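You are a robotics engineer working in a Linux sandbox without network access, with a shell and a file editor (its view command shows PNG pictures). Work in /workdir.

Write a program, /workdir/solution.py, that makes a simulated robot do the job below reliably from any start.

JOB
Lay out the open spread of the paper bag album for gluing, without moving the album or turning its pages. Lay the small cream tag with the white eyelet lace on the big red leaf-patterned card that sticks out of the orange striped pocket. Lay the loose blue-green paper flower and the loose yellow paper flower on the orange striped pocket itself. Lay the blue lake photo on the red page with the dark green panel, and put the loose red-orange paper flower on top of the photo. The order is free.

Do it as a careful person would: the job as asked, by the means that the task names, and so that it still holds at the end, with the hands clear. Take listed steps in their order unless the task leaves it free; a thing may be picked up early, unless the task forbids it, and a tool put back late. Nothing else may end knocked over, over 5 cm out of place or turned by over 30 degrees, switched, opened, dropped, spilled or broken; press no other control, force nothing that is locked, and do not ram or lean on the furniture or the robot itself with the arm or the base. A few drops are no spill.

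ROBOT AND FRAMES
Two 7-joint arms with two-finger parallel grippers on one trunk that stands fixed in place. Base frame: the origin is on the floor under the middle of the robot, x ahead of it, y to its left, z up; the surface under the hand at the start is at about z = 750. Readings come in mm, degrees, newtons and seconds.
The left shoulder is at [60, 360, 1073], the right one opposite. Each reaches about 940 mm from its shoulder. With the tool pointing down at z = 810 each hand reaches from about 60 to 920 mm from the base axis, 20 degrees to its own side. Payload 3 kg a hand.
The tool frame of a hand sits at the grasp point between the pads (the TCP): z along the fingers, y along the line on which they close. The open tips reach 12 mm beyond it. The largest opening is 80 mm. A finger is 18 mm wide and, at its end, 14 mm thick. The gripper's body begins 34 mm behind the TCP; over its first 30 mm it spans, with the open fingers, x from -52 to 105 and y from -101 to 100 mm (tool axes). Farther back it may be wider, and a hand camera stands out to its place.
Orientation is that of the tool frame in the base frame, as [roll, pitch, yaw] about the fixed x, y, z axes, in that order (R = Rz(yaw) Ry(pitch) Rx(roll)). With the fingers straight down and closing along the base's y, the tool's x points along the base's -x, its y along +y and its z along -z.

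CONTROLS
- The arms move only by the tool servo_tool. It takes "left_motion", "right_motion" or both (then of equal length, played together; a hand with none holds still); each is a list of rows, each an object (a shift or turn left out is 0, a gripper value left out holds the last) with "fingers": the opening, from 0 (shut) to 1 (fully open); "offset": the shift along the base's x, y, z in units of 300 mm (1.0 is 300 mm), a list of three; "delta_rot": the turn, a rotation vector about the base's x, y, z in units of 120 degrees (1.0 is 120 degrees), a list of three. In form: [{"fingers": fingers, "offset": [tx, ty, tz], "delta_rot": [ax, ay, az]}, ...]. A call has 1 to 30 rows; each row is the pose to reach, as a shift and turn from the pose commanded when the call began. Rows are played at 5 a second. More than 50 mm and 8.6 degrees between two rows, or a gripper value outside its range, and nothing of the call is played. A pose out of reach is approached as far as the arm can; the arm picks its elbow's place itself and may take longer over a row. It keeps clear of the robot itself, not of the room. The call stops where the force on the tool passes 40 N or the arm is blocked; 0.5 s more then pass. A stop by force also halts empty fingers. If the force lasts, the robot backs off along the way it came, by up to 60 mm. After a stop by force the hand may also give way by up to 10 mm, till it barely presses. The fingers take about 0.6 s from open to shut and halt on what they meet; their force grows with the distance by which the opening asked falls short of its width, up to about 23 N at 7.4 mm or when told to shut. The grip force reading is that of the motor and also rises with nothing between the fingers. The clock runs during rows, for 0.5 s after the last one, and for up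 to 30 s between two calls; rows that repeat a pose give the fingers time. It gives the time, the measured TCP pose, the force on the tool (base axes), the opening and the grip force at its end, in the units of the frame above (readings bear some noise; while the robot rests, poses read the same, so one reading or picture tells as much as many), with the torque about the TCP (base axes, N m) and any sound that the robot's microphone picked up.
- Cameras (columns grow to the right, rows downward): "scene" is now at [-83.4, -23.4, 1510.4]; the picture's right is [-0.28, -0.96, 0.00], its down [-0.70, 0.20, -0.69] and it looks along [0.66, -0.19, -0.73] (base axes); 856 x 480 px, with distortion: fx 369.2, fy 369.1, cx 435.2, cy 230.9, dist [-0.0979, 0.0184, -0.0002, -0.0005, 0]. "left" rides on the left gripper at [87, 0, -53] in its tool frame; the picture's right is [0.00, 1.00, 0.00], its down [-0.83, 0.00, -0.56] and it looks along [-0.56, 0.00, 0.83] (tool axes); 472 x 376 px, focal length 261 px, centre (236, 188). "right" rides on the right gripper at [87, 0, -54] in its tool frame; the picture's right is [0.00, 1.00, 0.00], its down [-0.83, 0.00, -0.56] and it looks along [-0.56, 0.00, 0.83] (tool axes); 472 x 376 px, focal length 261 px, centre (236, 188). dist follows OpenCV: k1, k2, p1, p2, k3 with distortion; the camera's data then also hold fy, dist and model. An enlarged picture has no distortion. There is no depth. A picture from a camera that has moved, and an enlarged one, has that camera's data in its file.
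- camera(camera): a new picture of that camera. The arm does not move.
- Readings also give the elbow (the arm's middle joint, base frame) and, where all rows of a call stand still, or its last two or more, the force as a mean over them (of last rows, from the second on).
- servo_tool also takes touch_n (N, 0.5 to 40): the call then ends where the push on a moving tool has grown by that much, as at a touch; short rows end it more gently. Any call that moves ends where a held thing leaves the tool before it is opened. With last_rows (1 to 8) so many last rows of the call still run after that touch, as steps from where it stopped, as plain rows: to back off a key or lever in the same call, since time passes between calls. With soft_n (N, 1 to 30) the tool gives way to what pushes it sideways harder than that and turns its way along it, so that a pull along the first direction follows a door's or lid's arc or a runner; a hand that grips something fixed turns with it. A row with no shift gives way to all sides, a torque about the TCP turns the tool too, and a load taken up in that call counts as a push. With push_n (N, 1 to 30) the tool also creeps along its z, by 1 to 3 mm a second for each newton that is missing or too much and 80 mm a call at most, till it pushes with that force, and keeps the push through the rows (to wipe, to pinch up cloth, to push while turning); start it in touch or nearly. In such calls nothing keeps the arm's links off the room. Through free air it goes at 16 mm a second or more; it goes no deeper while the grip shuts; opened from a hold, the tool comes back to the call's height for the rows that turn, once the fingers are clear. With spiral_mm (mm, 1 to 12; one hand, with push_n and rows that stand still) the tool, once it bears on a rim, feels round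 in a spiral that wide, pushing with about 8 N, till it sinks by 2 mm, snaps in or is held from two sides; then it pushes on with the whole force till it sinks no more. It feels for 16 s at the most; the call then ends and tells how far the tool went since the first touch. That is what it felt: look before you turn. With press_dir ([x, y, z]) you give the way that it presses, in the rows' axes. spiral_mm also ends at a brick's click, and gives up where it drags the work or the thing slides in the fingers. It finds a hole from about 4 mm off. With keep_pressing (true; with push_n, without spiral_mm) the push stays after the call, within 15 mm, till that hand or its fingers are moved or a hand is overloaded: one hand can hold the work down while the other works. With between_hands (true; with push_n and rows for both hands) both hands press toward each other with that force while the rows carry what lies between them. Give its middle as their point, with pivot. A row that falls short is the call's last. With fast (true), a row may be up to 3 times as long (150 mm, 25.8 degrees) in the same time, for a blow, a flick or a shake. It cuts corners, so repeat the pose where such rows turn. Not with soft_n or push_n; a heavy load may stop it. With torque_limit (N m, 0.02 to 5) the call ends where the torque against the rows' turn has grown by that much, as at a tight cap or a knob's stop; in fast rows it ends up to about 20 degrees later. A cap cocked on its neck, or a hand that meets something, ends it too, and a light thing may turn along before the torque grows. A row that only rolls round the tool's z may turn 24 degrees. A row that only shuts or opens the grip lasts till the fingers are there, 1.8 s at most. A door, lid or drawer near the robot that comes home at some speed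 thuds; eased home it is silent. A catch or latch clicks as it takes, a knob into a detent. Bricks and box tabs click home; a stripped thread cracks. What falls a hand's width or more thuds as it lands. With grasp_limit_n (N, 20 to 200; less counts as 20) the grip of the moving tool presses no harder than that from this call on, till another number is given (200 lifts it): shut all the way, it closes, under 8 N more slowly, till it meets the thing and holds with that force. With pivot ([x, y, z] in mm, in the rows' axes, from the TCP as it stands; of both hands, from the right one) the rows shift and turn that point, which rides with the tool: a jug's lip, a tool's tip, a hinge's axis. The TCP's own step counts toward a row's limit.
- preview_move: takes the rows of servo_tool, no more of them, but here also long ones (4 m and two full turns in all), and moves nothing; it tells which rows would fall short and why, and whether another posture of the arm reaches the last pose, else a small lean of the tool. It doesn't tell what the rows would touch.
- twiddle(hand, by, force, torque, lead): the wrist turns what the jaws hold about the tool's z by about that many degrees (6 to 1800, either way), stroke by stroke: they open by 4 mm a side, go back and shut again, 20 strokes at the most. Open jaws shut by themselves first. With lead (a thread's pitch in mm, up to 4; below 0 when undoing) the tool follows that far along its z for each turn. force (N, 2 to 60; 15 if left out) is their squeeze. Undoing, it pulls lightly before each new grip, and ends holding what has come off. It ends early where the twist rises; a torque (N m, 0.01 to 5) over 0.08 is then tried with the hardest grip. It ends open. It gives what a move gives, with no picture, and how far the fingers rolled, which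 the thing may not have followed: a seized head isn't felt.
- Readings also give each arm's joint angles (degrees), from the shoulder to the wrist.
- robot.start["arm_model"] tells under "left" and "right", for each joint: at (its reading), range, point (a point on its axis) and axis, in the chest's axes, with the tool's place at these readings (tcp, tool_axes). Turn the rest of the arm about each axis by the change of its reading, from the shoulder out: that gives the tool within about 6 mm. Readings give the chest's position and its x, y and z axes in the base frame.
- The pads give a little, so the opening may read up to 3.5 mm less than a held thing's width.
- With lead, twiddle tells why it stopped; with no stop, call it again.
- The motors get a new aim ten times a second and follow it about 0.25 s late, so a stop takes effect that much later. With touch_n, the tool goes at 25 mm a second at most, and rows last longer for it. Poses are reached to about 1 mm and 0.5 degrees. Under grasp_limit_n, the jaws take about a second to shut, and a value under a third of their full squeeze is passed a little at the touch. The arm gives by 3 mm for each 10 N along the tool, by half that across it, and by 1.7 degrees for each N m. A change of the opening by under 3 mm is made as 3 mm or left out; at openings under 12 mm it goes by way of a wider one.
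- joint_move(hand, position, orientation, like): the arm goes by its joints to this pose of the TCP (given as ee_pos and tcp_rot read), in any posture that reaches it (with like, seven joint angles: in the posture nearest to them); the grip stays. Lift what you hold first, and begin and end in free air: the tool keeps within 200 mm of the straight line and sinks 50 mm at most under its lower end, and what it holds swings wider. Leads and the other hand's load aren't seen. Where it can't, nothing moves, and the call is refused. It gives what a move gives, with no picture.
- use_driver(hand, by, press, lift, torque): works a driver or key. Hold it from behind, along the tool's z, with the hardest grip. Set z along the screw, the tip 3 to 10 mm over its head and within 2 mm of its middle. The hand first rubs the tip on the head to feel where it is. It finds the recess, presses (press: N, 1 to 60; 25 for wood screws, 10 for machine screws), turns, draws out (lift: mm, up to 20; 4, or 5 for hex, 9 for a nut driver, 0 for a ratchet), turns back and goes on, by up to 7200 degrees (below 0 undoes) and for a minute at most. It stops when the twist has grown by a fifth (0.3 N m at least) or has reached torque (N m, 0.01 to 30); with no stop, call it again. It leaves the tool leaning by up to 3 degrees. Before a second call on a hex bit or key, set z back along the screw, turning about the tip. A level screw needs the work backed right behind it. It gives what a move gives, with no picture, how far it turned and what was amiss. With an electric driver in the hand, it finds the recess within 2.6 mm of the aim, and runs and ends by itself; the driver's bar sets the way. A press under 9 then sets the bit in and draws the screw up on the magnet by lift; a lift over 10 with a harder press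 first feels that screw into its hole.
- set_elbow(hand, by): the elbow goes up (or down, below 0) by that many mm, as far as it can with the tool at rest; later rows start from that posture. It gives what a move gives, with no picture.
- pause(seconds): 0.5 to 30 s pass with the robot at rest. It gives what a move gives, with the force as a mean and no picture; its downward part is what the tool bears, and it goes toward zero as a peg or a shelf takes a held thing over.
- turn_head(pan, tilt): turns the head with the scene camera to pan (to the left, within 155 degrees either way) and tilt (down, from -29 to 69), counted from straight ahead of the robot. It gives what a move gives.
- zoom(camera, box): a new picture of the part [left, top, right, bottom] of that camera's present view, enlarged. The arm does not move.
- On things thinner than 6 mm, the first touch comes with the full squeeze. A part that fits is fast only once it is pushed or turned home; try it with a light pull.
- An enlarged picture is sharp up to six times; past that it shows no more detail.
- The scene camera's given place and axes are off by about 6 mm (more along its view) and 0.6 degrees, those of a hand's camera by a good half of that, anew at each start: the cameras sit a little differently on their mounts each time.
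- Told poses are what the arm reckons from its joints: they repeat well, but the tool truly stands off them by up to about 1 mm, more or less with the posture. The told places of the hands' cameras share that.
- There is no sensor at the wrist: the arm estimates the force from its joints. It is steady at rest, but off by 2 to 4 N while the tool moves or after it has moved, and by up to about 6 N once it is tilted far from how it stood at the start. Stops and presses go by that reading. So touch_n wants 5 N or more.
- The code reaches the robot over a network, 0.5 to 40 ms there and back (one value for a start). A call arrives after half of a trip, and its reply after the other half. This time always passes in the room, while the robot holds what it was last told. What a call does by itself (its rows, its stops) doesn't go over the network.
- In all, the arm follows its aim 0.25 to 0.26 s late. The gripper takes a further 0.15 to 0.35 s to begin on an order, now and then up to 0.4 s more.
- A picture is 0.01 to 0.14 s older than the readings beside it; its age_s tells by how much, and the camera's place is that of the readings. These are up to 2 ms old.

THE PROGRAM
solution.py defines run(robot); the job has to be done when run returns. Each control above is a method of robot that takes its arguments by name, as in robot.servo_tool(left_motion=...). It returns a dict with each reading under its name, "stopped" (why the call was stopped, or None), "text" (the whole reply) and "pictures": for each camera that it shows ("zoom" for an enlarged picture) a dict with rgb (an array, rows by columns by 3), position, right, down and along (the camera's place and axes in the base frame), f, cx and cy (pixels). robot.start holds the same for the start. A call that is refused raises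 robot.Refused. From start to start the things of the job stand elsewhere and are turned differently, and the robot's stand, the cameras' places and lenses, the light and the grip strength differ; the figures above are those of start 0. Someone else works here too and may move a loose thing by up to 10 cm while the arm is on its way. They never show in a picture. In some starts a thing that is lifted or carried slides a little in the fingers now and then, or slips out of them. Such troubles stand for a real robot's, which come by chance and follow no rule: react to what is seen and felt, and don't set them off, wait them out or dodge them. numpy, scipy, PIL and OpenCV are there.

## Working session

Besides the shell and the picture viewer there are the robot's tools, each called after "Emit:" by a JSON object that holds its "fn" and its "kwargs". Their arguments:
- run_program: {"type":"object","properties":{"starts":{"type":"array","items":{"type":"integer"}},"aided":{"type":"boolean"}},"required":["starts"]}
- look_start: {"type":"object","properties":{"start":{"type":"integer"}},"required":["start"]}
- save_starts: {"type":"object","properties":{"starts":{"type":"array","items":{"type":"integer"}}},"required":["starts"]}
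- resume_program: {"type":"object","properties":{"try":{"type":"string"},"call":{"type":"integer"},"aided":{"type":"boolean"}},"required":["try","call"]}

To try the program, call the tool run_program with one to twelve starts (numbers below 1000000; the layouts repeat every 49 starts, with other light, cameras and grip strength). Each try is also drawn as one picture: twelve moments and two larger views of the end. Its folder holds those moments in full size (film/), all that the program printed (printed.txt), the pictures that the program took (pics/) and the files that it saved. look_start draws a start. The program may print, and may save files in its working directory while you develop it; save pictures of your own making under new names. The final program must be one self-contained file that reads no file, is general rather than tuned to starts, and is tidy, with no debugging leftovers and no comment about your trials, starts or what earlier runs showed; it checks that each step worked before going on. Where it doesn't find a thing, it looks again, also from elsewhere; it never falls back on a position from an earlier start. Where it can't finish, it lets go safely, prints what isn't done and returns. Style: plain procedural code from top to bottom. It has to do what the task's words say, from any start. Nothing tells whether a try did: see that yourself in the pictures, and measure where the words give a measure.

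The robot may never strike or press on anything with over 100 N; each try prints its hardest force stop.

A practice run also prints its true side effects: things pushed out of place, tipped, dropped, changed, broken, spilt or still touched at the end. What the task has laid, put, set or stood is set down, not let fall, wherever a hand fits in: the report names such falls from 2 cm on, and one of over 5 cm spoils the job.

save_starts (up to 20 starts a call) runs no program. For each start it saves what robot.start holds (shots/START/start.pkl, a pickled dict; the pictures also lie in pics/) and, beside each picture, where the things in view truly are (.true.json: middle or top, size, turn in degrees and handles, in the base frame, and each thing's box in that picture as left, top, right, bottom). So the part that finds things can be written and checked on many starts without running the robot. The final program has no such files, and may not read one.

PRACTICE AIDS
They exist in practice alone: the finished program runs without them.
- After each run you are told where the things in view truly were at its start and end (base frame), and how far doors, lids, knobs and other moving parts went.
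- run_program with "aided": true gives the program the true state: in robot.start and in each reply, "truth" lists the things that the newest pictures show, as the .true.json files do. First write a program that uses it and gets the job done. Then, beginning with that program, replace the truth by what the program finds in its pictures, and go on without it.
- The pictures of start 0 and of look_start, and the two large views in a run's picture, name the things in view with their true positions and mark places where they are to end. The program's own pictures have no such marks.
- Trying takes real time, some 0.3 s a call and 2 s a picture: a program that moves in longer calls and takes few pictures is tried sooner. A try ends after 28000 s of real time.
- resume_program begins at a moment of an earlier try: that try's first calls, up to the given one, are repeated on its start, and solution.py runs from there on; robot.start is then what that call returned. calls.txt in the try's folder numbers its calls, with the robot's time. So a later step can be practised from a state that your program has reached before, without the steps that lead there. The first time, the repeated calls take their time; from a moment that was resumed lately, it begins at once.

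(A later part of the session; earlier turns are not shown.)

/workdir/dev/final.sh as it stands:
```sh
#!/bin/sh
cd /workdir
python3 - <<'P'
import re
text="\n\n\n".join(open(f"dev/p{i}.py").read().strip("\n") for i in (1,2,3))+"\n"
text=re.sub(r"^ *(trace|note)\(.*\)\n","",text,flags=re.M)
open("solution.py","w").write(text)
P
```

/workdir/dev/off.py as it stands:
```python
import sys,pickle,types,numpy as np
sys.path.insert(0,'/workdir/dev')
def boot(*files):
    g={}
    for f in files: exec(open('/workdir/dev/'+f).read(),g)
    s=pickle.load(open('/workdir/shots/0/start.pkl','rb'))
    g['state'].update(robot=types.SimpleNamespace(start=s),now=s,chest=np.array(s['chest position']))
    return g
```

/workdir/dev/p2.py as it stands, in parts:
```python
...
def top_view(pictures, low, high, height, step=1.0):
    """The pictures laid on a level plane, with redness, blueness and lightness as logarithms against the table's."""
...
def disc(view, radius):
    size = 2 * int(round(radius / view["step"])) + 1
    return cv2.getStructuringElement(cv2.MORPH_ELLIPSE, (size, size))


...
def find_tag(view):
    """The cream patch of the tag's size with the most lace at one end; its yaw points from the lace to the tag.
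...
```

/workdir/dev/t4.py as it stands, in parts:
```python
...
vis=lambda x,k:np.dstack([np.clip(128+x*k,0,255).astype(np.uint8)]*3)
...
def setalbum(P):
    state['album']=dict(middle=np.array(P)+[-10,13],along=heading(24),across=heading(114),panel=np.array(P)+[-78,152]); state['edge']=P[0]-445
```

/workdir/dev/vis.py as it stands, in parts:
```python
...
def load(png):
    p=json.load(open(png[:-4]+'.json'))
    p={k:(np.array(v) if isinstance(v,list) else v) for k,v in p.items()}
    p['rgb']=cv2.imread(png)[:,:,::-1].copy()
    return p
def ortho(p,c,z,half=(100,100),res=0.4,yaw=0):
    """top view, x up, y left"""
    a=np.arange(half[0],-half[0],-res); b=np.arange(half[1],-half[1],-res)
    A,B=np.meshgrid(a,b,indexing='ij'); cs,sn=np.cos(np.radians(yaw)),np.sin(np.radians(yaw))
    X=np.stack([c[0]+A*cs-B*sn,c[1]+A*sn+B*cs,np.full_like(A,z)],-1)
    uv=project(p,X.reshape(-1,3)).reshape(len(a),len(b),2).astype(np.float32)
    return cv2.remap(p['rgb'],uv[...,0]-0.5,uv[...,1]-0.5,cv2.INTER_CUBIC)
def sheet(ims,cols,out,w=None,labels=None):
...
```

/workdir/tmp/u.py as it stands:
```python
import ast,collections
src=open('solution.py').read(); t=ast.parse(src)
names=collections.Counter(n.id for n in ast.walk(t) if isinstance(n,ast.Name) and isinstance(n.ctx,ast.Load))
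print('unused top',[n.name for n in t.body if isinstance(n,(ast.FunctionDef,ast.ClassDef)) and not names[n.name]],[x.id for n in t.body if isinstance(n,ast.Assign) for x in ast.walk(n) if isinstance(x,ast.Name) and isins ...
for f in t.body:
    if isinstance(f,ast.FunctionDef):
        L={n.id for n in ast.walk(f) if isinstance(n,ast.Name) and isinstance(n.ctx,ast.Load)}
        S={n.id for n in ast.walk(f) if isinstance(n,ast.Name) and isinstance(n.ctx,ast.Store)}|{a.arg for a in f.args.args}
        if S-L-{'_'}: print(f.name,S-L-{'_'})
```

```bash
cd /workdir; for r in 127 156 157 158; do echo == $r; grep "look {photo:None}" -A 18 runs/033_start$r/trace.txt | tail -14 | cut -c1-170; done
```

```text
== 127
l t 242.3 [729.3, 181.2, 866.7] [-157.   17.  -38.] F [-0.5, -0.5, -0.2] w 0.4 38.5 J [-53, 84, 73, 104, -67, 33, -120]  
       [(' photo', [742, 153, 833], 114.0, 48)]
l t 243.5 [729.9, 181.5, 855.5] [-157.   17.  -39.] F [0.8, 0.2, 0.4] w 0.4 37.9 J [-53, 84, 72, 104, -67, 33, -121]  
       [(' photo', [742, 153, 822], 114.0, 48)]
l t 248.0 [730.2, 182.9, 839.4] [-157.   16.  -39.] F [1.7, 0.6, 2.3] w 0.4 38.4 J [-52, 83, 69, 103, -64, 29, -123] stopped in row 20 (left hand): the force on the tool 
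       [(' photo', [742, 154, 806], 113.0, 47)]
l t 248.7 [729.9, 181.6, 840.6] [-156.   16.  -39.] F [2.0, 1.2, 0.6] w 0.4 38.1 J [-52, 82, 69, 103, -64, 29, -122]  
       [(' photo', [742, 154, 807], 114.0, 48)]
l t 252.9 [742.4, 155.8, 868.3] [-157.   17.  -39.] F [-0.3, 0.1, 0.4] w 79.6 0.3 J [-48, 81, 71, 101, -63, 31, -120]  
       [(' photo', [744, 151, 806], 114.0, 47)]
l t 256.6 [729.3, 184.5, 810.0] [-157.   14.  -33.] F [1.8, 0.8, 0.5] w 79.6 0.0 J [-48, 81, 66, 101, -66, 31, -121]  
       [(' photo', [739, 161, 774], 113.0, 5)]
l t 258.9 [719.9, 207.4, 810.1] [-157.   14.  -33.] F [0.9, -0.9, 0.0] w 79.6 0.1 J [-52, 80, 66, 104, -65, 31, -122]  
       [(' photo', [740, 160, 769], 113.0, 1)]
== 156
l t 211.4 [777.9, 180.6, 865.4] [-156.   16.  -39.] F [0.2, 1.9, -0.2] w 0.4 29.7 J [-46, 84, 72, 93, -59, 35, -127]  
       [(' photo', [791, 154, 832], 113.0, 48)]
l t 212.5 [779.1, 181.0, 855.9] [-157.   17.  -38.] F [0.3, 1.5, -0.3] w 0.4 29.9 J [-46, 84, 71, 93, -60, 34, -127]  
       [(' photo', [792, 154, 823], 114.0, 48)]
l t 217.2 [778.5, 181.7, 838.7] [-156.   17.  -38.] F [0.5, 2.1, 2.4] w 0.4 30.2 J [-45, 83, 69, 92, -57, 31, -129] stopped in row 21 (left hand): the force on the tool c
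       [(' photo', [791, 155, 806], 114.0, 47)]
l t 218.0 [778.2, 181.4, 840.2] [-156.   17.  -38.] F [0.3, 2.5, 0.8] w 0.4 29.5 J [-45, 83, 69, 92, -57, 31, -129]  
       [(' photo', [791, 155, 807], 114.0, 48)]
l t 222.1 [791.2, 154.3, 867.6] [-156.   17.  -39.] F [0.4, 3.1, 0.3] w 79.9 0.0 J [-41, 82, 70, 89, -55, 33, -128]  
       [(' photo', [793, 153, 807], 114.0, 47)]
l t 225.8 [777.5, 182.8, 809.5] [-156.   14.  -33.] F [0.1, 2.9, 2.0] w 79.9 0.1 J [-41, 81, 65, 90, -57, 33, -128]  
       [(' photo', [789, 162, 774], 114.0, 6)]
l t 228.1 [767.1, 205.8, 809.7] [-156.   14.  -33.] F [0.2, 2.4, -0.7] w 79.9 0.1 J [-45, 81, 65, 93, -58, 33, -128]  
       [(' photo', [789, 162, 769], 114.0, 1), ('flower', [653, 199, 752], 162.0, 0)]
== 157
l t 193.5 [725.4, 129.8, 866.6] [-156.   17.  -38.] F [-0.7, 1.1, -1.0] w 0.5 31.3 J [-47, 83, 72, 103, -70, 30, -113]  
       [(' photo', [736, 102, 833], 114.0, 48)]
l t 194.6 [726.6, 130.2, 854.7] [-156.   17.  -38.] F [1.3, -0.1, 2.7] w 0.5 30.6 J [-47, 83, 71, 102, -71, 30, -113]  
       [(' photo', [737, 103, 821], 115.0, 48)]
l t 199.6 [726.0, 131.0, 838.2] [-156.   17.  -39.] F [0.0, -0.2, 3.2] w 0.5 30.7 J [-46, 83, 68, 102, -68, 27, -116] stopped in row 22 (left hand): the force on the tool
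       [(' photo', [737, 102, 806], 114.0, 47)]
l t 200.3 [726.0, 130.7, 839.6] [-156.   17.  -38.] F [2.1, 1.5, 1.7] w 0.5 31.1 J [-46, 82, 68, 102, -68, 27, -115]  
       [(' photo', [737, 103, 807], 114.0, 48)]
l t 204.4 [737.9, 103.4, 867.4] [-156.   17.  -38.] F [-0.3, 1.9, -1.3] w 80.0 0.1 J [-42, 80, 70, 99, -67, 28, -113]  
       [(' photo', [738, 99, 806], 114.0, 46)]
l t 208.2 [724.9, 133.1, 809.7] [-156.   14.  -33.] F [0.0, -0.8, 1.3] w 79.8 0.1 J [-43, 80, 65, 99, -69, 30, -113]  
       [(' photo', [734, 107, 769], 114.0, 1)]
l t 210.5 [715.1, 155.2, 809.6] [-156.   14.  -33.] F [2.3, 0.6, -1.3] w 80.0 0.1 J [-46, 80, 65, 103, -69, 29, -114]  
       [(' photo', [734, 107, 769], 114.0, 1)]
== 158
l t 252.3 [680.3, 180.6, 866.5] [-157.   17.  -39.] F [-2.4, 0.5, 3.1] w 0.4 36.0 J [-58, 79, 71, 114, -70, 28, -115]  
       [(' photo', [692, 153, 834], -67.0, 48)]
l t 253.4 [680.0, 181.2, 855.6] [-157.   17.  -39.] F [-1.9, 0.7, 1.5] w 0.4 36.2 J [-58, 80, 70, 114, -71, 27, -115]  
       [(' photo', [692, 154, 823], -66.0, 48)]
l t 258.2 [679.6, 181.5, 838.5] [-157.   16.  -39.] F [-0.9, -0.7, 3.5] w 0.4 35.8 J [-58, 82, 68, 113, -72, 27, -116] stopped in row 22 (left hand): the force on the too
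       [(' photo', [691, 154, 806], -67.0, 47)]
l t 259.0 [679.4, 180.3, 840.1] [-156.   17.  -38.] F [-0.9, -0.4, 2.2] w 0.4 36.0 J [-57, 81, 68, 113, -72, 27, -114]  
       [(' photo', [691, 153, 807], -66.0, 48)]
l t 263.1 [690.9, 155.1, 866.9] [-157.   16.  -38.] F [-1.2, -0.2, 1.3] w 79.6 0.0 J [-54, 80, 71, 111, -70, 29, -113]  
       [(' photo', [692, 152, 806], -67.0, 47)]
l t 266.8 [679.1, 182.5, 810.2] [-157.   15.  -33.] F [-1.9, -0.2, 1.1] w 79.6 0.0 J [-54, 79, 65, 111, -74, 28, -112]  
       [(' photo', [687, 162, 776], -67.0, 7)]
l t 269.1 [669.5, 205.5, 810.0] [-157.   15.  -33.] F [-1.2, 0.2, 0.4] w 79.6 0.2 J [-58, 78, 65, 114, -73, 28, -114]  
       [(' photo', [687, 161, 769], -67.0, 1)]
```

```bash
cd /workdir; cat dev/drop.py | head -60; grep -l "photo: it slipped\|photo: the fingers" runs/*/printed.txt; ls *.md dev/*.md 2>/dev/null; grep -c . runs/0[23]*/printed.txt | grep -v ":1$"
```

```text
_servo = servo
def servo(hand, aims, widths=None, **options):
    name = state.get("holding", (None, None))[1]
    done = state.setdefault("dropped", set())
    if name in (TAG, PHOTO) and name not in done and apart(aims[0], aims[-1]) > 150 and (name == TAG or abs(aims[-1][3] + 90) > 30):
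        done.add(name)
        rng = np.random.default_rng(int(abs(state["album"]["panel"].sum()) * 1000) + len(name))
        frac = rng.uniform(0.5, 1.0)
        _servo(hand, aims[:int(frac * len(aims))], None, **options)
        note("DROP", {name: frac})
        set_fingers(hand, 30)
        state["now"] = state["robot"].pause(seconds=1); trace(hand)
        state["fell"].add(state.pop("holding")[1])
        raise Trouble("forced drop at %.2f" % frac)
    return _servo(hand, aims, widths, **options)
runs/015_start0/printed.txt
runs/016_start0/printed.txt
runs/018_start6/printed.txt
runs/019_start6/printed.txt
runs/028_start99/printed.txt
runs/031_start150/printed.txt
runs/020_start5/printed.txt:3
runs/021_start5/printed.txt:15
runs/022_start5/printed.txt:18
runs/023_start19/printed.txt:2
runs/024_start17/printed.txt:2
runs/025_start52/printed.txt:3
runs/025_start61/printed.txt:3
runs/025_start71/printed.txt:4
runs/025_start78/printed.txt:3
runs/026_start19/printed.txt:9
runs/027_start19/printed.txt:9
runs/028_start105/printed.txt:2
runs/028_start98/printed.txt:7
runs/028_start99/printed.txt:2
runs/029_start116/printed.txt:10
runs/029_start98/printed.txt:3
runs/030_start117/printed.txt:3
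runs/030_start118/printed.txt:2
runs/030_start98/printed.txt:2
runs/031_start127/printed.txt:2
runs/031_start150/printed.txt:3
runs/032_start127/printed.txt:10
runs/033_start158/printed.txt:2
```

```bash
cd /workdir; for r in 018_start6 028_start99 031_start150; do echo == $r; cat runs/$r/printed.txt; grep -n "left the tool" -B 6 -A 3 runs/$r/trace.txt | cut -c1-200 | tail -24; done; cat runs/025_*/printed.txt runs/026*/printed.txt | sort | uniq -c
```

```text
== 018_start6
blue-green flower: stopped in row 6 (left hand): the held thing left the tool; the commanded pose is now the measured one
blue-green flower: stopped in row 10 (right hand): the held thing left the tool; the commanded pose is now the measured one
blue-green flower: stopped in row 5 (right hand): the held thing left the tool; the commanded pose is now the measured one
blue-green flower: stopped in row 6 (right hand): the held thing left the tool; the commanded pose is now the measured one
photo: the fingers did not catch the photo
photo: the photo is no longer where it was
photo: the photo is no longer where it was
photo: the photo is no longer where it was
photo: the photo is no longer where it was
photo: the photo is no longer where it was
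Not done: photo, red-orange flower
90-r t 91.9 [752.6, -59.9, 766.2] [24. 16.  7.] F [0.1, 0.7, 1.9] w 0.0 32.5 J [22, 54, 0, 86, -1, 21, 0] stopped in row 22 (right hand): the force on the tool changed by as much as was asked; the com
91-       [('flower', [718, -70, 754], -83.0, 0)]
--
108-r t 106.1 [723.9, -70.6, 765.9] [23. 11.  5.] F [-0.2, 0.4, 2.0] w 52.7 0.1 J [22, 51, 0, 91, -1, 25, 0] stopped in row 7 (right hand): the force on the tool changed by as much as was asked; the c
109-       [('flower', [718, -70, 754], -83.0, 0)]
110-r t 106.8 [723.8, -70.5, 767.0] [24. 11.  5.] F [0.6, 0.7, 1.3] w 52.7 0.1 J [23, 51, 0, 92, -1, 24, 0]  
111-       [('flower', [718, -70, 754], -83.0, 0)]
112-r t 108.7 [723.8, -70.5, 767.0] [24. 11.  5.] F [0.7, 0.6, 1.2] w 33.4 21.5 J [23, 51, 0, 92, -1, 24, 0]  
113-       [('flower', [719, -72, 755], -84.0, 0)]
114:r t 110.0 [723.6, -70.8, 808.3] [24. 11.  5.] F [-0.2, 0.1, 0.3] w 28.3 0.0 J [23, 45, 0, 94, -1, 27, 0] stopped in row 5 (right hand): the held thing left the tool; the commanded pose is now the 
115-       [('flower', [719, -72, 754], -84.0, 0)]
116-r t 113.4 [723.9, -71.0, 770.9] [24. 11.  5.] F [2.6, -0.5, 2.3] w 0.0 13.7 J [23, 50, 0, 92, -1, 25, 0] stopped in row 15 (right hand): the force on the tool changed by as much as was asked; the 
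117-       [('flower', [719, -72, 754], -84.0, 0)]
--
134-r t 127.3 [722.9, -66.6, 766.1] [24. 11.  5.] F [1.6, -1.2, 1.0] w 50.4 0.1 J [23, 51, 0, 91, -1, 25, 0] stopped in row 7 (right hand): the force on the tool changed by as much as was asked; the c
135-       [('flower', [716, -66, 754], -82.0, 0)]
136-r t 128.1 [721.9, -66.5, 766.9] [24. 11.  5.] F [1.8, -0.3, 0.3] w 50.4 0.0 J [23, 51, 0, 92, -1, 24, 0]  
137-       [('flower', [716, -66, 754], -82.0, 0)]
138-r t 130.0 [721.8, -66.5, 766.9] [24. 11.  5.] F [1.7, -0.3, 0.5] w 33.4 20.8 J [23, 51, 0, 92, -1, 24, 0]  
139-       [('flower', [717, -68, 754], -84.0, 0)]
140:r t 131.4 [722.4, -67.4, 818.9] [24. 11.  5.] F [0.4, -0.4, 0.1] w 28.3 0.1 J [23, 44, 0, 94, -1, 28, 0] stopped in row 6 (right hand): the held thing left the tool; the commanded pose is now the 
141-       [('flower', [718, -68, 754], -84.0, 0)]
142-r t 135.6 [723.1, -67.3, 770.8] [24. 11.  5.] F [0.5, 0.6, 1.3] w 0.0 33.0 J [23, 50, 0, 91, -1, 25, 0] stopped in row 19 (right hand): the force on the tool changed by as much as was asked; the c
143-       [('flower', [718, -68, 754], -84.0, 0)]
== 028_start99
photo: it slipped out of the fingers
All five things lie in their places.
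215-       [(' photo', [468, 34, 803], 0.0, 38)]
216-## look {photo:None}
217-l t 227.9 [551.9, 50.0, 861.5] [-90.  22.  -0.] F [-1.0, 0.2, 0.5] w 0.5 23.6 J [30, 21, 0, 129, -45, 14, -17]  
218-       [(' photo', [568, 51, 819], -1.0, 68)]
219-l t 230.3 [551.9, 50.1, 862.2] [-90.  22.  -0.] F [-1.2, 2.2, 2.0] w 0.5 23.6 J [-36, 57, 73, 125, -95, 57, 2]  
220-       [(' photo', [568, 51, 820], -1.0, 68)]
221:l t 233.5 [628.6, 104.4, 854.2] [-136.   19.  -26.] F [1.0, 0.9, 0.9] w 0.0 19.1 J [-49, 71, 69, 119, -92, 31, -64] stopped in row 13 (left hand): the held thing left the tool; the commanded pose 
222-       [(' photo', [640, 72, 751], -49.0, 1)]
223-l t 234.4 [628.8, 104.5, 899.6] [-136.   19.  -26.] F [1.6, 0.7, 0.8] w 0.0 18.7 J [-52, 68, 74, 121, -86, 34, -66]  
224-       []
== 031_start150
yellow flower: it slipped out of the fingers
photo: it slipped out of the fingers
All five things lie in their places.
103-l t 106.7 [593.2, 9.4, 762.7] [-33.  -0.  -0.] F [1.4, 0.8, -0.9] w 51.7 0.0 J [32, 42, 1, 104, 0, 32, 0]  
104-       [('flower', [594, 10, 752], 95.0, 0)]
105-l t 108.5 [593.3, 9.5, 762.7] [-33.  -0.  -0.] F [1.3, 1.1, -1.2] w 34.8 16.4 J [32, 42, 1, 104, 0, 32, 0]  
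106-       [('flower', [594, 9, 753], 95.0, 0)]
107-l t 110.2 [592.9, 9.9, 826.5] [-33.  -0.  -0.] F [1.9, 0.4, -0.8] w 34.8 16.3 J [32, 34, 1, 106, 0, 38, 0]  
108-       [('flower', [593, 10, 816], 95.0, 0)]
109:l t 111.5 [671.5, 12.6, 827.4] [-19.  -1.   0.] F [0.9, 0.4, -1.0] w 27.2 0.1 J [30, 44, -1, 88, 1, 47, 9] stopped in row 5 (left hand): the held thing left the tool; the commanded pose is now the
110-       [('flower', [644, 11, 754], 133.0, 0)]
111-l t 112.7 [671.6, 12.6, 900.7] [-19.  -0.  -0.] F [1.4, -0.3, -1.9] w 0.0 7.7 J [30, 38, -1, 88, 1, 53, 9]  
112-       []
--
231-       [(' photo', [416, 25, 804], 0.0, 38)]
232-## look {photo:None}
233-l t 241.8 [502.7, 51.0, 861.3] [-90.  22.  -0.] F [2.3, 1.7, -2.7] w 0.4 42.3 J [30, 16, 1, 136, -54, 14, -6]  
234-       [(' photo', [519, 51, 821], 0.0, 68)]
235-l t 244.3 [503.7, 49.9, 861.6] [-90.  22.  -0.] F [2.6, 1.6, -3.0] w 0.4 41.9 J [-38, 54, 75, 132, -95, 57, 7]  
236-       [(' photo', [520, 50, 821], 0.0, 68)]
237:l t 246.7 [564.0, 94.7, 855.8] [-127.   20.  -21.] F [2.3, 1.2, -1.8] w 0.0 30.8 J [-51, 64, 70, 129, -99, 33, -42] stopped in row 11 (left hand): the held thing left the tool; the commanded pose 
238-       [(' photo', [565, 70, 750], -32.0, 0)]
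239-l t 247.6 [563.6, 95.1, 899.6] [-127.   20.  -21.] F [2.0, 0.5, -3.8] w 0.0 30.6 J [-54, 60, 76, 131, -92, 35, -45]  
240-       []
      1 0 ok; 1 neither hand can move the tag
      1 0 ok; 1 ok; 2 tag not found
      1 2 neither hand can move the tag
      1 3 neither hand can move the tag
      1 4 neither hand can move the tag
      1 5 neither hand can move the tag
      1 6 neither hand can move the tag
      1 7 neither hand can move the tag
      1 8 neither hand can move the tag
      1 9 neither hand can move the tag
      1 All five things lie in their places.
      3 Not done: tag
      1 photo: forced drop at 0.56
      1 photo: forced drop at 0.91
      1 photo: forced drop at 0.92
      1 photo: forced drop at 0.94
      1 tag: forced drop at 0.54
      1 tag: forced drop at 0.72
      1 tag: forced drop at 0.82
      1 tag: forced drop at 0.88
      1 tag: it slipped out of the fingers
```

```bash
cd /workdir; grep -n " 19[0-9]\.[0-9] s" runs/033_start157/calls.txt; cat > solution.py <<'EOF'
def run(robot):
    robot.servo_tool(left_motion=[{"fingers": 1.0}])
    robot.pause(seconds=1)
    robot.servo_tool(left_motion=[{"offset": [-0.02*i, 0.04*i, 0.08*i]} for i in range(1, 6)])
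    raise RuntimeError("experiment only")
EOF
```

```text
116:116 193.5 s servo_tool
117:117 194.6 s servo_tool
118:118 199.6 s servo_tool
```

Emit:
{"fn": "resume_program", "kwargs": {"try": "033_start157", "call": 116, "aided": true}}

```text
start 157: the program crashed; ended at 198 s after 3 calls; force stops 0; side effects: none; picture: runs/034_start157/film.png
truly, at the start (base frame, mm): paper flower middle [513.0, 209.0, 752.0], turned -11.0 degrees; striped album page middle [810.0, -33.0, 782.0], turned to -0.0 degrees (shut 0.0, open 180.0); lace tag middle [554.0, -298.0, 751.0], turned -76.0 degrees; floral pull-out card middle [854.0, -112.0, 784.0], turned -66.0 degrees; old lake photo middle [461.0, 60.0, 750.0], turned -167.0 degrees; red album page middle [744.0, 113.0, 766.0], turned to 180.5 degrees (shut 0.0, open 180.0); paper flower middle [562.0, -177.0, 752.0], turned 52.0 degrees; paper flower middle [451.0, -106.0, 752.0], turned -111.0 degrees; journal card middle [735.0, 129.0, 766.0], turned 114.0 degrees; album tie middle [743.0, 231.0, 752.0]; chipboard card middle [695.0, 345.0, 750.0], turned -87.0 degrees; album tie middle [762.0, 223.0, 752.0]; album cover middle [742.0, 113.0, 756.0], turned to 180.5 degrees (shut 0.0, open 180.0); eyelet lace middle [569.0, -350.0, 754.0], its own corners [[549.0, -327.0, 759.0], [558.0, -377.0, 754.0], [588.0, -374.0, 755.0], [578.0, -319.0, 757.0]], 72% lying open; chipboard card middle [790.0, 350.0, 750.0], turned -94.0 degrees; chipboard tag middle [685.0, 480.0, 750.0], turned -2.0 degrees
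truly, at the end (base frame, mm): paper flower middle [820.0, -11.0, 790.0], turned -38.0 degrees; striped album page middle [810.0, -33.0, 782.0], turned to -0.0 degrees (shut 0.0, open 180.0); lace tag middle [837.0, -98.0, 788.0], turned -160.0 degrees; floral pull-out card middle [854.0, -112.0, 784.0], turned -66.0 degrees; old lake photo middle [730.0, 118.0, 769.0], turned 114.0 degrees; red album page middle [744.0, 113.0, 766.0], turned to 180.5 degrees (shut 0.0, open 180.0); paper flower middle [774.0, -32.0, 790.0], turned 59.0 degrees; paper flower middle [451.0, -106.0, 752.0], turned -111.0 degrees; journal card middle [735.0, 129.0, 766.0], turned 114.0 degrees; album tie middle [743.0, 231.0, 752.0]; album tie middle [762.0, 223.0, 752.0]; album cover middle [742.0, 113.0, 756.0], turned to 180.5 degrees (shut 0.0, open 180.0); chipboard card middle [695.0, 345.0, 750.0], turned -87.0 degrees; chipboard card middle [790.0, 350.0, 750.0], turned -94.0 degrees; olive album page middle [807.0, -33.0, 773.0], turned to -0.0 degrees (shut 0.0, open 180.0); brown album page middle [808.0, -33.0, 764.0], turned to -0.0 degrees (shut 0.0, open 180.0)
truly, parts that move: striped album page turns from 0 (shut) to 180 (open) degrees: -0 at the start, -0 to -0 on the way, -0 at the end; red album page turns from 0 (shut) to 180 (open) degrees: 180.5 at the start, 180.5 to 180.5 on the way, 180.5 at the end; album cover turns from 0 (shut) to 180 (open) degrees: 180.5 at the start, 180.5 to 180.5 on the way, 180.5 at the end; embosser crank turns from 0 (shut) to 1800 (open) degrees: 0 at the start, 0 to 0 on the way, 0 at the end; olive album page turns from 0 (shut) to 180 (open) degrees: -0 at the start, -0 to -0 on the way, -0 at the end; brown album page turns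 from 0 (shut) to 180 (open) degrees: -0 at the start, -0 to -0 on the way, -0 at the end
Traceback (most recent call last):
  File "solution.py", line 5, in run
    raise RuntimeError("experiment only")
RuntimeError: experiment only
```

```bash
cd /workdir; sh dev/final.sh; awk 'length>120' solution.py; python3 tmp/u.py; python3 -c "import solution"; grep -n "trace\|note(\|open(\|truth" solution.py; wc -l solution.py; cp solution.py tmp/final_a.py
```

```text
unused top ['run'] []
1074 solution.py
```

Emit:
{"fn": "run_program", "kwargs": {"starts": [30,31,32,33,34]}}

```text
start 30: the program ran to its end; ended at 303 s after 176 calls; force stops 0; side effects: none; picture: runs/035_start30/film.png
truly, at the start (base frame, mm): paper flower middle [565.0, 276.0, 752.0], turned -165.0 degrees; striped album page middle [810.0, -33.0, 782.0], turned to -0.0 degrees (shut 0.0, open 180.0); lace tag middle [549.0, -153.0, 751.0], turned -120.0 degrees; floral pull-out card middle [854.0, -112.0, 784.0], turned -66.0 degrees; old lake photo middle [472.0, 390.0, 750.0], turned -60.0 degrees; red album page middle [744.0, 113.0, 766.0], turned to 180.5 degrees (shut 0.0, open 180.0); paper flower middle [403.0, -99.0, 752.0], turned 124.0 degrees; paper flower middle [429.0, -26.0, 752.0], turned 48.0 degrees; eyelet lace middle [524.0, -201.0, 754.0], its own corners [[525.0, -171.0, 759.0], [498.0, -213.0, 754.0], [521.0, -232.0, 755.0], [552.0, -185.0, 757.0]], 72% lying open; album tie middle [759.0, -157.0, 753.0]; album tie middle [778.0, -180.0, 753.0]; grid craft mat middle [809.0, -179.0, 751.0], turned -90.0 degrees; chipboard card middle [695.0, 345.0, 750.0], turned -87.0 degrees; journal card middle [735.0, 129.0, 766.0], turned 114.0 degrees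; olive album page middle [807.0, -33.0, 773.0], turned to -0.0 degrees (shut 0.0, open 180.0); album tie middle [743.0, 231.0, 752.0]
truly, at the end (base frame, mm): paper flower middle [830.0, -12.0, 790.0], turned -156.0 degrees; striped album page middle [810.0, -33.0, 782.0], turned to -0.0 degrees (shut 0.0, open 180.0); lace tag middle [839.0, -93.0, 786.0], turned -155.0 degrees; floral pull-out card middle [854.0, -112.0, 784.0], turned -66.0 degrees; old lake photo middle [738.0, 114.0, 769.0], turned -67.0 degrees; red album page middle [744.0, 113.0, 766.0], turned to 180.5 degrees (shut 0.0, open 180.0); paper flower middle [785.0, -29.0, 790.0], turned 111.0 degrees; paper flower middle [740.0, 117.0, 772.0], turned 83.0 degrees; colored pencil middle [485.0, 734.0, 753.0], turned -117.0 degrees; rubber stamp middle [675.0, -475.0, 764.0], turned -84.0 degrees; colored pencil middle [498.0, 801.0, 753.0], turned -103.0 degrees; embosser crank middle [697.0, -740.0, 867.0], turned to 0.0 degrees (shut 0.0, open 1800.0); torn blotted tag middle [678.0, 615.0, 750.0], turned -76.0 degrees; chipboard tag middle [685.0, 480.0, 750.0], turned -2.0 degrees; colored pencil middle [506.0, 844.0, 753.0], turned -97.0 degrees; chipboard offcut middle [492.0, -848.0, 752.0], turned -42.0 degrees
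truly, parts that move: striped album page turns from 0 (shut) to 180 (open) degrees: -0 at the start, -0 to -0 on the way, -0 at the end; red album page turns from 0 (shut) to 180 (open) degrees: 180.5 at the start, 180.5 to 180.5 on the way, 180.5 at the end; olive album page turns from 0 (shut) to 180 (open) degrees: -0 at the start, -0 to -0 on the way, -0 at the end; brown album page turns from 0 (shut) to 180 (open) degrees: -0 at the start, -0 to -0 on the way, -0 at the end; embosser crank turns from 0 (shut) to 1800 (open) degrees: 0 at the start, 0 to 0 on the way, 0 at the end; album cover turns from 0 (shut) to 180 (open) degrees: 180.5 at the start, 179.4 to 180.5 on the way, 180.5 at the end
All five things lie in their places.

start 31: the program ran to its end; ended at 293 s after 168 calls; force stops 0; side effects: none; picture: runs/035_start31/film.png
truly, at the start (base frame, mm): paper flower middle [526.0, -97.0, 752.0], turned -79.0 degrees; striped album page middle [860.0, -33.0, 782.0], turned to -0.0 degrees (shut 0.0, open 180.0); lace tag middle [604.0, -59.0, 751.0], turned -23.0 degrees; floral pull-out card middle [904.0, -111.0, 784.0], turned -66.0 degrees; old lake photo middle [530.0, 373.0, 750.0], turned 144.0 degrees; red album page middle [794.0, 113.0, 766.0], turned to 180.5 degrees (shut 0.0, open 180.0); paper flower middle [444.0, -41.0, 752.0], turned -141.0 degrees; paper flower middle [465.0, 134.0, 752.0], turned -32.0 degrees; eyelet lace middle [655.0, -78.0, 754.0], its own corners [[625.0, -81.0, 759.0], [670.0, -104.0, 754.0], [686.0, -78.0, 755.0], [636.0, -53.0, 757.0]], 72% lying open; chipboard card middle [745.0, 345.0, 750.0], turned -87.0 degrees; album tie middle [809.0, -157.0, 753.0]; album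 tie middle [793.0, 231.0, 752.0]; chipboard tag middle [735.0, 480.0, 750.0], turned -2.0 degrees; album tie middle [828.0, -180.0, 753.0]; album tie middle [812.0, 224.0, 752.0]; journal card middle [785.0, 130.0, 766.0], turned 114.0 degrees
truly, at the end (base frame, mm): paper flower middle [864.0, -19.0, 790.0], turned -85.0 degrees; striped album page middle [860.0, -33.0, 782.0], turned to -0.0 degrees (shut 0.0, open 180.0); lace tag middle [878.0, -90.0, 786.0], turned -145.0 degrees; floral pull-out card middle [904.0, -111.0, 784.0], turned -66.0 degrees; old lake photo middle [788.0, 112.0, 769.0], turned 113.0 degrees; red album page middle [794.0, 113.0, 766.0], turned to 180.5 degrees (shut 0.0, open 180.0); paper flower middle [821.0, -39.0, 790.0], turned -157.0 degrees; paper flower middle [791.0, 113.0, 772.0], turned -3.0 degrees; colored pencil middle [535.0, 734.0, 753.0], turned -117.0 degrees; colored pencil middle [548.0, 801.0, 753.0], turned -103.0 degrees; rubber stamp middle [725.0, -475.0, 764.0], turned -84.0 degrees; embosser crank middle [748.0, -740.0, 867.0], turned to 0.0 degrees (shut 0.0, open 1800.0); torn blotted tag middle [728.0, 615.0, 750.0], turned -76.0 degrees; chipboard offcut middle [542.0, -848.0, 752.0], turned -42.0 degrees; colored pencil middle [555.0, 845.0, 753.0], turned -97.0 degrees; chipboard offcut middle [540.0, -850.0, 750.0], turned -78.0 degrees
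truly, parts that move: striped album page turns from 0 (shut) to 180 (open) degrees: -0 at the start, -0 to -0 on the way, -0 at the end; red album page turns from 0 (shut) to 180 (open) degrees: 180.5 at the start, 180.5 to 180.5 on the way, 180.5 at the end; olive album page turns from 0 (shut) to 180 (open) degrees: -0 at the start, -0 to -0 on the way, -0 at the end; brown album page turns from 0 (shut) to 180 (open) degrees: -0 at the start, -0 to -0 on the way, -0 at the end; embosser crank turns from 0 (shut) to 1800 (open) degrees: 0 at the start, 0 to 0 on the way, 0 at the end; album cover turns from 0 (shut) to 180 (open) degrees: 180.5 at the start, 179.3 to 180.5 on the way, 180.5 at the end
All five things lie in their places.

start 32: the program ran to its end; ended at 486 s after 419 calls; force stops 0; side effects: none; picture: runs/035_start32/film.png
truly, at the start (base frame, mm): paper flower middle [632.0, 226.0, 752.0], turned -173.0 degrees; striped album page middle [810.0, -83.0, 782.0], turned to -0.0 degrees (shut 0.0, open 180.0); lace tag middle [545.0, -329.0, 751.0], turned 41.0 degrees; floral pull-out card middle [854.0, -162.0, 784.0], turned -66.0 degrees; old lake photo middle [446.0, 114.0, 750.0], turned 20.0 degrees; red album page middle [744.0, 63.0, 766.0], turned to 180.5 degrees (shut 0.0, open 180.0); paper flower middle [518.0, 26.0, 752.0], turned -22.0 degrees; paper flower middle [437.0, 9.0, 752.0], turned -176.0 degrees; eyelet lace middle [585.0, -292.0, 754.0], its own corners [[574.0, -320.0, 759.0], [614.0, -289.0, 754.0], [598.0, -264.0, 755.0], [553.0, -298.0, 757.0]], 72% lying open; album tie middle [743.0, 181.0, 752.0]; journal card middle [735.0, 79.0, 766.0], turned 114.0 degrees; album tie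 middle [762.0, 173.0, 752.0]; chipboard card middle [695.0, 295.0, 750.0], turned -87.0 degrees; album cover middle [742.0, 63.0, 756.0], turned to 180.5 degrees (shut 0.0, open 180.0); chipboard card middle [790.0, 300.0, 750.0], turned -94.0 degrees; album tie middle [759.0, -207.0, 753.0]
truly, at the end (base frame, mm): paper flower middle [825.0, -62.0, 790.0], turned 163.0 degrees; striped album page middle [810.0, -83.0, 782.0], turned to -0.0 degrees (shut 0.0, open 180.0); lace tag middle [545.0, -329.0, 751.0], turned 41.0 degrees; floral pull-out card middle [853.0, -161.0, 784.0], turned -66.0 degrees; old lake photo middle [734.0, 58.0, 769.0], turned -67.0 degrees; red album page middle [744.0, 63.0, 766.0], turned to 180.5 degrees (shut 0.0, open 180.0); paper flower middle [773.0, -85.0, 790.0], turned -58.0 degrees; paper flower middle [732.0, 57.0, 772.0], turned 176.0 degrees; colored pencil middle [485.0, 684.0, 753.0], turned -117.0 degrees; colored pencil middle [498.0, 751.0, 753.0], turned -103.0 degrees; rubber stamp middle [675.0, -525.0, 764.0], turned -84.0 degrees; colored pencil middle [506.0, 794.0, 753.0], turned -97.0 degrees; torn blotted tag middle [678.0, 565.0, 750.0], turned -76.0 degrees; chipboard tag middle [685.0, 430.0, 750.0], turned -2.0 degrees; eyelet lace middle [585.0, -292.0, 754.0], its own corners [[574.0, -320.0, 759.0], [614.0, -289.0, 754.0], [598.0, -264.0, 755.0], [553.0, -298.0, 757.0]], 72% lying open; embosser crank middle [697.0, -790.0, 867.0], turned to 0.0 degrees (shut 0.0, open 1800.0)
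truly, parts that move: striped album page turns from 0 (shut) to 180 (open) degrees: -0 at the start, -0 to -0 on the way, -0 at the end; red album page turns from 0 (shut) to 180 (open) degrees: 180.5 at the start, 180.5 to 180.5 on the way, 180.5 at the end; album cover turns from 0 (shut) to 180 (open) degrees: 180.5 at the start, 179.5 to 180.5 on the way, 180.5 at the end; embosser crank turns from 0 (shut) to 1800 (open) degrees: 0 at the start, 0 to 0 on the way, 0 at the end; olive album page turns from 0 (shut) to 180 (open) degrees: -0 at the start, -0 to -0 on the way, -0 at the end; brown album page turns from 0 (shut) to 180 (open) degrees: -0 at the start, -0 to -0 on the way, -0 at the end
tag: it does not stay in one place
tag: it does not stay in one place
red-orange flower: it slipped out of the fingers
tag: it does not stay in one place
tag: it does not stay in one place
tag: it does not stay in one place
tag: it does not stay in one place
tag: it does not stay in one place
tag: it does not stay in one place
tag: it does not stay in one place
tag: it does not stay in one place
Not done: tag

start 33: the program ran to its end; ended at 265 s after 159 calls; force stops 0; side effects: none; picture: runs/035_start33/film.png
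truly, at the start (base frame, mm): paper flower middle [421.0, 23.0, 752.0], turned 169.0 degrees; striped album page middle [760.0, -33.0, 782.0], turned to -0.0 degrees (shut 0.0, open 180.0); lace tag middle [398.0, -98.0, 751.0], turned -93.0 degrees; floral pull-out card middle [804.0, -112.0, 784.0], turned -66.0 degrees; old lake photo middle [469.0, 145.0, 750.0], turned -175.0 degrees; red album page middle [694.0, 113.0, 766.0], turned to 180.5 degrees (shut 0.0, open 180.0); paper flower middle [342.0, -99.0, 752.0], turned 38.0 degrees; paper flower middle [509.0, -283.0, 752.0], turned -179.0 degrees; album tie middle [693.0, 231.0, 752.0]; album tie middle [712.0, 223.0, 752.0]; journal card middle [685.0, 129.0, 766.0], turned 114.0 degrees; chipboard card middle [645.0, 345.0, 750.0], turned -87.0 degrees; rubber stamp middle [625.0, -475.0, 764.0], turned -84.0 degrees; eyelet lace middle [397.0, -152.0, 754.0], its own corners [[384.0, -125.0, 759.0], [379.0, -175.0, 754.0], [408.0, -181.0, 755.0], [414.0, -125.0, 757.0]], 72% lying open; album cover middle [692.0, 113.0, 756.0], turned to 180.5 degrees (shut 0.0, open 180.0); chipboard card middle [740.0, 350.0, 750.0], turned -94.0 degrees
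truly, at the end (base frame, mm): paper flower middle [777.0, -14.0, 790.0], turned 148.0 degrees; striped album page middle [760.0, -33.0, 782.0], turned to -0.0 degrees (shut 0.0, open 180.0); lace tag middle [789.0, -105.0, 785.0], turned -161.0 degrees; floral pull-out card middle [804.0, -111.0, 784.0], turned -66.0 degrees; old lake photo middle [685.0, 106.0, 769.0], turned 114.0 degrees; red album page middle [694.0, 113.0, 766.0], turned to 180.5 degrees (shut 0.0, open 180.0); paper flower middle [729.0, -35.0, 790.0], turned 18.0 degrees; paper flower middle [687.0, 105.0, 772.0], turned -151.0 degrees; colored pencil middle [435.0, 734.0, 753.0], turned -117.0 degrees; rubber stamp middle [625.0, -475.0, 764.0], turned -84.0 degrees; embosser crank middle [647.0, -740.0, 867.0], turned to 0.0 degrees (shut 0.0, open 1800.0); torn blotted tag middle [628.0, 615.0, 750.0], turned -76.0 degrees; chipboard tag middle [635.0, 480.0, 750.0], turned -2.0 degrees; colored pencil middle [448.0, 801.0, 753.0], turned -103.0 degrees; rubber stamp middle [685.0, -472.0, 764.0], turned -95.0 degrees; colored pencil middle [456.0, 844.0, 753.0], turned -97.0 degrees
truly, parts that move: striped album page turns from 0 (shut) to 180 (open) degrees: -0 at the start, -0 to -0 on the way, -0 at the end; red album page turns from 0 (shut) to 180 (open) degrees: 180.5 at the start, 180.5 to 180.5 on the way, 180.5 at the end; album cover turns from 0 (shut) to 180 (open) degrees: 180.5 at the start, 179.8 to 180.5 on the way, 180.5 at the end; embosser crank turns from 0 (shut) to 1800 (open) degrees: 0 at the start, 0 to 0 on the way, 0 at the end; olive album page turns from 0 (shut) to 180 (open) degrees: -0 at the start, -0 to -0 on the way, -0 at the end; brown album page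 turns from 0 (shut) to 180 (open) degrees: -0 at the start, -0 to -0 on the way, -0 at the end; embosser pressure plate turns from 0 (shut) to 105 (open) degrees: -0 at the start, -0 to -0 on the way, -0 at the end
All five things lie in their places.

start 34: the program ran to its end; ended at 282 s after 164 calls; force stops 0; side effects: none; picture: runs/035_start34/film.png
truly, at the start (base frame, mm): paper flower middle [506.0, -29.0, 752.0], turned -142.0 degrees; striped album page middle [860.0, -83.0, 782.0], turned to -0.0 degrees (shut 0.0, open 180.0); lace tag middle [507.0, -221.0, 751.0], turned -108.0 degrees; floral pull-out card middle [904.0, -161.0, 784.0], turned -66.0 degrees; old lake photo middle [583.0, 352.0, 750.0], turned 4.0 degrees; red album page middle [794.0, 63.0, 766.0], turned to 180.5 degrees (shut 0.0, open 180.0); paper flower middle [441.0, -111.0, 752.0], turned 93.0 degrees; paper flower middle [443.0, -41.0, 752.0], turned -72.0 degrees; eyelet lace middle [493.0, -273.0, 754.0], its own corners [[488.0, -244.0, 759.0], [469.0, -291.0, 754.0], [496.0, -304.0, 755.0], [517.0, -252.0, 757.0]], 72% lying open; album tie middle [809.0, -207.0, 753.0]; album tie middle [828.0, -230.0, 753.0]; rubber stamp middle [725.0, -525.0, 764.0], turned -84.0 degrees; grid craft mat middle [859.0, -229.0, 751.0], turned -90.0 degrees; chipboard card middle [745.0, 295.0, 750.0], turned -87.0 degrees; rubber stamp middle [785.0, -522.0, 764.0], turned -95.0 degrees; album tie middle [793.0, 181.0, 752.0]
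truly, at the end (base frame, mm): paper flower middle [864.0, -65.0, 790.0], turned -159.0 degrees; striped album page middle [860.0, -83.0, 782.0], turned to -0.0 degrees (shut 0.0, open 180.0); lace tag middle [892.0, -159.0, 785.0], turned -169.0 degrees; floral pull-out card middle [904.0, -161.0, 784.0], turned -66.0 degrees; old lake photo middle [785.0, 59.0, 769.0], turned -67.0 degrees; red album page middle [794.0, 63.0, 766.0], turned to 180.5 degrees (shut 0.0, open 180.0); paper flower middle [817.0, -86.0, 790.0], turned 93.0 degrees; paper flower middle [785.0, 59.0, 772.0], turned -39.0 degrees; colored pencil middle [535.0, 684.0, 753.0], turned -117.0 degrees; colored pencil middle [548.0, 751.0, 753.0], turned -103.0 degrees; colored pencil middle [555.0, 795.0, 753.0], turned -97.0 degrees; rubber stamp middle [725.0, -525.0, 764.0], turned -84.0 degrees; torn blotted tag middle [728.0, 565.0, 750.0], turned -76.0 degrees; chipboard tag middle [735.0, 430.0, 750.0], turned -2.0 degrees
truly, parts that move: striped album page turns from 0 (shut) to 180 (open) degrees: -0 at the start, -0 to -0 on the way, -0 at the end; red album page turns from 0 (shut) to 180 (open) degrees: 180.5 at the start, 180.5 to 180.5 on the way, 180.5 at the end; album cover turns from 0 (shut) to 180 (open) degrees: 180.5 at the start, 180 to 180.5 on the way, 180.5 at the end; olive album page turns from 0 (shut) to 180 (open) degrees: -0 at the start, -0 to -0 on the way, -0 at the end; brown album page turns from 0 (shut) to 180 (open) degrees: -0 at the start, -0 to -0 on the way, -0 at the end
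All five things lie in their places.
```

```bash
cd /workdir; head -60 runs/035_start32/calls.txt | tr '\n' ';'; ls runs/035_start32/pics | grep png | head -80 | tr '\n' ' '; cat dev/t4.py; cat dev/t15.py
```

```text
1 2.7 s joint_move;2 4.6 s joint_move;3 5.9 s turn_head;4 5.9 s camera;5 6.0 s zoom;6 6.0 s zoom;7 6.0 s zoom;8 9.4 s joint_move;9 9.4 s camera;10 12.6 s joint_move;11 16.4 s joint_move;12 16.4 s camera;13 21.4 s joint_move;14 21.5 s camera;15 25.0 s joint_move;16 28.4 s joint_move;17 28.4 s camera;18 33.4 s joint_move;19 33.5 s camera;20 37.0 s joint_move;21 37.0 s zoom;22 37.0 s zoom;23 37.1 s zoom;24 40.2 s joint_move;25 40.2 s camera;26 41.9 s servo_tool;27 42.0 s camera;28 43.5 s servo_tool;29 44.2 s joint_move;30 44.2 s camera;31 45.9 s servo_tool;32 45.9 s camera;33 47.5 s servo_tool;34 48.2 s joint_move;35 48.2 s camera;36 49.9 s servo_tool;37 49.9 s camera;38 51.4 s servo_tool;39 52.2 s joint_move;40 52.2 s camera;41 53.6 s joint_move;42 53.7 s camera;43 55.8 s servo_tool;44 55.8 s camera;45 57.5 s servo_tool;46 59.5 s joint_move;47 59.5 s zoom;48 59.5 s zoom;49 59.5 s zoom;50 62.5 s joint_move;51 62.6 s camera;52 64.2 s servo_tool;53 64.2 s camera;54 65.8 s servo_tool;55 66.5 s joint_move;56 66.5 s camera;57 68.1 s servo_tool;58 68.1 s camera;59 69.6 s servo_tool;60 70.4 s joint_move;000_left.png 000_right.png 000_scene.png 005_scene.png 006_zoom.png 007_zoom.png 008_zoom.png 010_right.png 014_left.png 017_left.png 021_right.png 024_right.png 026_zoom.png 027_zoom.png 028_zoom.png 031_right.png 033_right.png 036_right.png 039_right.png 042_right.png 044_right.png 048_right.png 050_right.png 052_right.png 056_zoom.png 057_zoom.png 058_zoom.png 060_right.png 063_right.png 066_right.png 069_right.png 072_right.png 074_right.png 077_right.png 080_right.png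 082_right.png 086_zoom.png 087_zoom.png 088_zoom.png 091_right.png 093_right.png 109_zoom.png 110_zoom.png 111_zoom.png 114_right.png 116_right.png 132_zoom.png 133_zoom.png 134_zoom.png 136_left.png 138_left.png 153_zoom.png 154_zoom.png 155_zoom.png 158_left.png 160_left.png 162_left.png 170_left.png 173_left.png 181_left.png 190_left.png 205_zoom.png 206_zoom.png 207_zoom.png 209_right.png 212_right.png 222_zoom.png 223_zoom.png 224_zoom.png 226_right.png 228_right.png 242_zoom.png 243_zoom.png 244_zoom.png 247_right.png 249_right.png 252_right.png 254_right.png 257_right.png 259_right.png import sys,time; sys.path.insert(0,'dev')
from off import *
from vis import ortho,sheet,load
for _f in ('p1.py','p2.py','p3.py'): exec(open('/workdir/dev/'+_f).read())
_s=pickle.load(open('/workdir/shots/0/start.pkl','rb')); state.update(robot=types.SimpleNamespace(start=_s),now=_s,handled=set()); note=lambda *a:None
np.set_printoptions(precision=1,suppress=True,linewidth=200)
vis=lambda x,k:np.dstack([np.clip(128+x*k,0,255).astype(np.uint8)]*3)
def panels(f,c,z,half=90,step=1.0):
    p=load(f); c=np.array(c,float); v=top_view([p],c-half,c+half,z,step)
    return np.hstack([ortho(p,c,z,(half,half),step)[::-1,::-1],vis(v['red'],200),vis(v['blue'],200),vis(v['light'],150),vis(v['red']-v['blue']-0.2,400)])[::-1,::-1].copy()
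def setalbum(P):
    state['album']=dict(middle=np.array(P)+[-10,13],along=heading(24),across=heading(114),panel=np.array(P)+[-78,152]); state['edge']=P[0]-445
exec(open('/workdir/dev/t5.py').read().split("if __name__")[0])
L=pickle.load(open('tmp/taglooks.pkl','rb')); ims=[]
for key in sys.argv[1:]:
    o=[o for o in L if key.split('/')[0]+'/' in o['f'] and key.split('/')[1] in o['f'].split('/')[-1]][0]
    state.update(album=o['album'],edge=o['edge'],handled=set()); p=load(o['f']); c=o['ref']['at']; h=130
    view=top_view([p],c-h,c+h,751)
    cream = cv2.GaussianBlur(view["red"] - view["blue"] + 0.15 * view["light"], (0, 0), 1.2); light = cv2.GaussianBlur(view["light"], (0, 0), 1.2)
    th=lambda s:cv2.morphologyEx(s, cv2.MORPH_TOPHAT, disc(view, 28))
    print(key,c,find_tag(view))
    ims.append(np.hstack([ortho(p,c,751,(h,h),1)[::-1,::-1],vis(th(cream)-.125,800),vis(th(cream+.5*light)-.14,800),vis(th(light)-.1,800)])[::-1,::-1].copy())
sheet(ims,1,'tmp/s.png',1040)
```

```bash
cd /workdir; cat > tmp/v32.py <<'EOF'
exec(open('/workdir/dev/t4.py').read())
setalbum((810,-83))
ims=[];raw=[]
for n in (31,33,36,39,42,44,48,50,52,60,63):
    f=f'runs/035_start32/pics/{n:03d}_right.png'; p=load(f); c=np.array([545.,-329])
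    view=top_view([p],c-190,c+190,751); view['open']&=~view['album']
    t=find_tag(view); print(n,np.round(p['position']),t)
    if n in (31,33,48,50):
        cream = cv2.GaussianBlur(view["red"] - view["blue"] + 0.15 * view["light"], (0, 0), 1.2); light = cv2.GaussianBlur(view["light"], (0, 0), 1.2)
        th=lambda s:cv2.morphologyEx(s, cv2.MORPH_TOPHAT, disc(view, 28))
        S=np.s_[70:310,70:310]
        ims.append(np.hstack([cv2.resize(p['rgb'],(301,240))[::-1,::-1],ortho(p,c,751,(190,190),1)[::-1,::-1][S],vis(th(cream)-.125,800)[S],vis(th(cream+.5*light)-.14,800)[S],vis(th(light)-.1,800)[S]])[::-1,::-1].copy())
sheet(ims,1,'tmp/s.png',1260)
EOF
python3 tmp/v32.py
```

```text
31 [ 523. -356.  934.] {'at': array([ 545.7, -329.4]), 'yaw': 221.6335334777832, 'lace': array([ 585.9, -293.4]), 'score': np.float64(1031.55), 'neat': np.True_}
33 [ 521. -345.  844.] None
36 [ 522. -345.  933.] {'at': array([ 549.9, -324.1]), 'yaw': 225.0, 'lace': array([ 591.2, -289.1]), 'score': np.float64(1012.6000000000001), 'neat': np.True_}
39 [ 526. -342.  844.] None
42 [ 527. -341.  934.] {'at': array([ 555. , -321.7]), 'yaw': 219.80556869506836, 'lace': array([ 595.4, -285.8]), 'score': np.float64(950.5000000000001), 'neat': np.True_}
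44 [ 536. -342.  844.] None
48 [ 535. -342.  933.] None
50 [ 507. -387.  984.] {'at': array([ 544.3, -331.7]), 'yaw': 221.42366790771484, 'lace': array([ 584.2, -295.4]), 'score': np.float64(1023.5000000000002), 'neat': np.True_}
52 [ 519. -347.  844.] None
60 [ 524. -355.  933.] {'at': array([ 546.8, -328.6]), 'yaw': 221.18592834472656, 'lace': array([ 587. , -292.6]), 'score': np.float64(1033.85), 'neat': np.True_}
63 [ 523. -345.  844.] None
```

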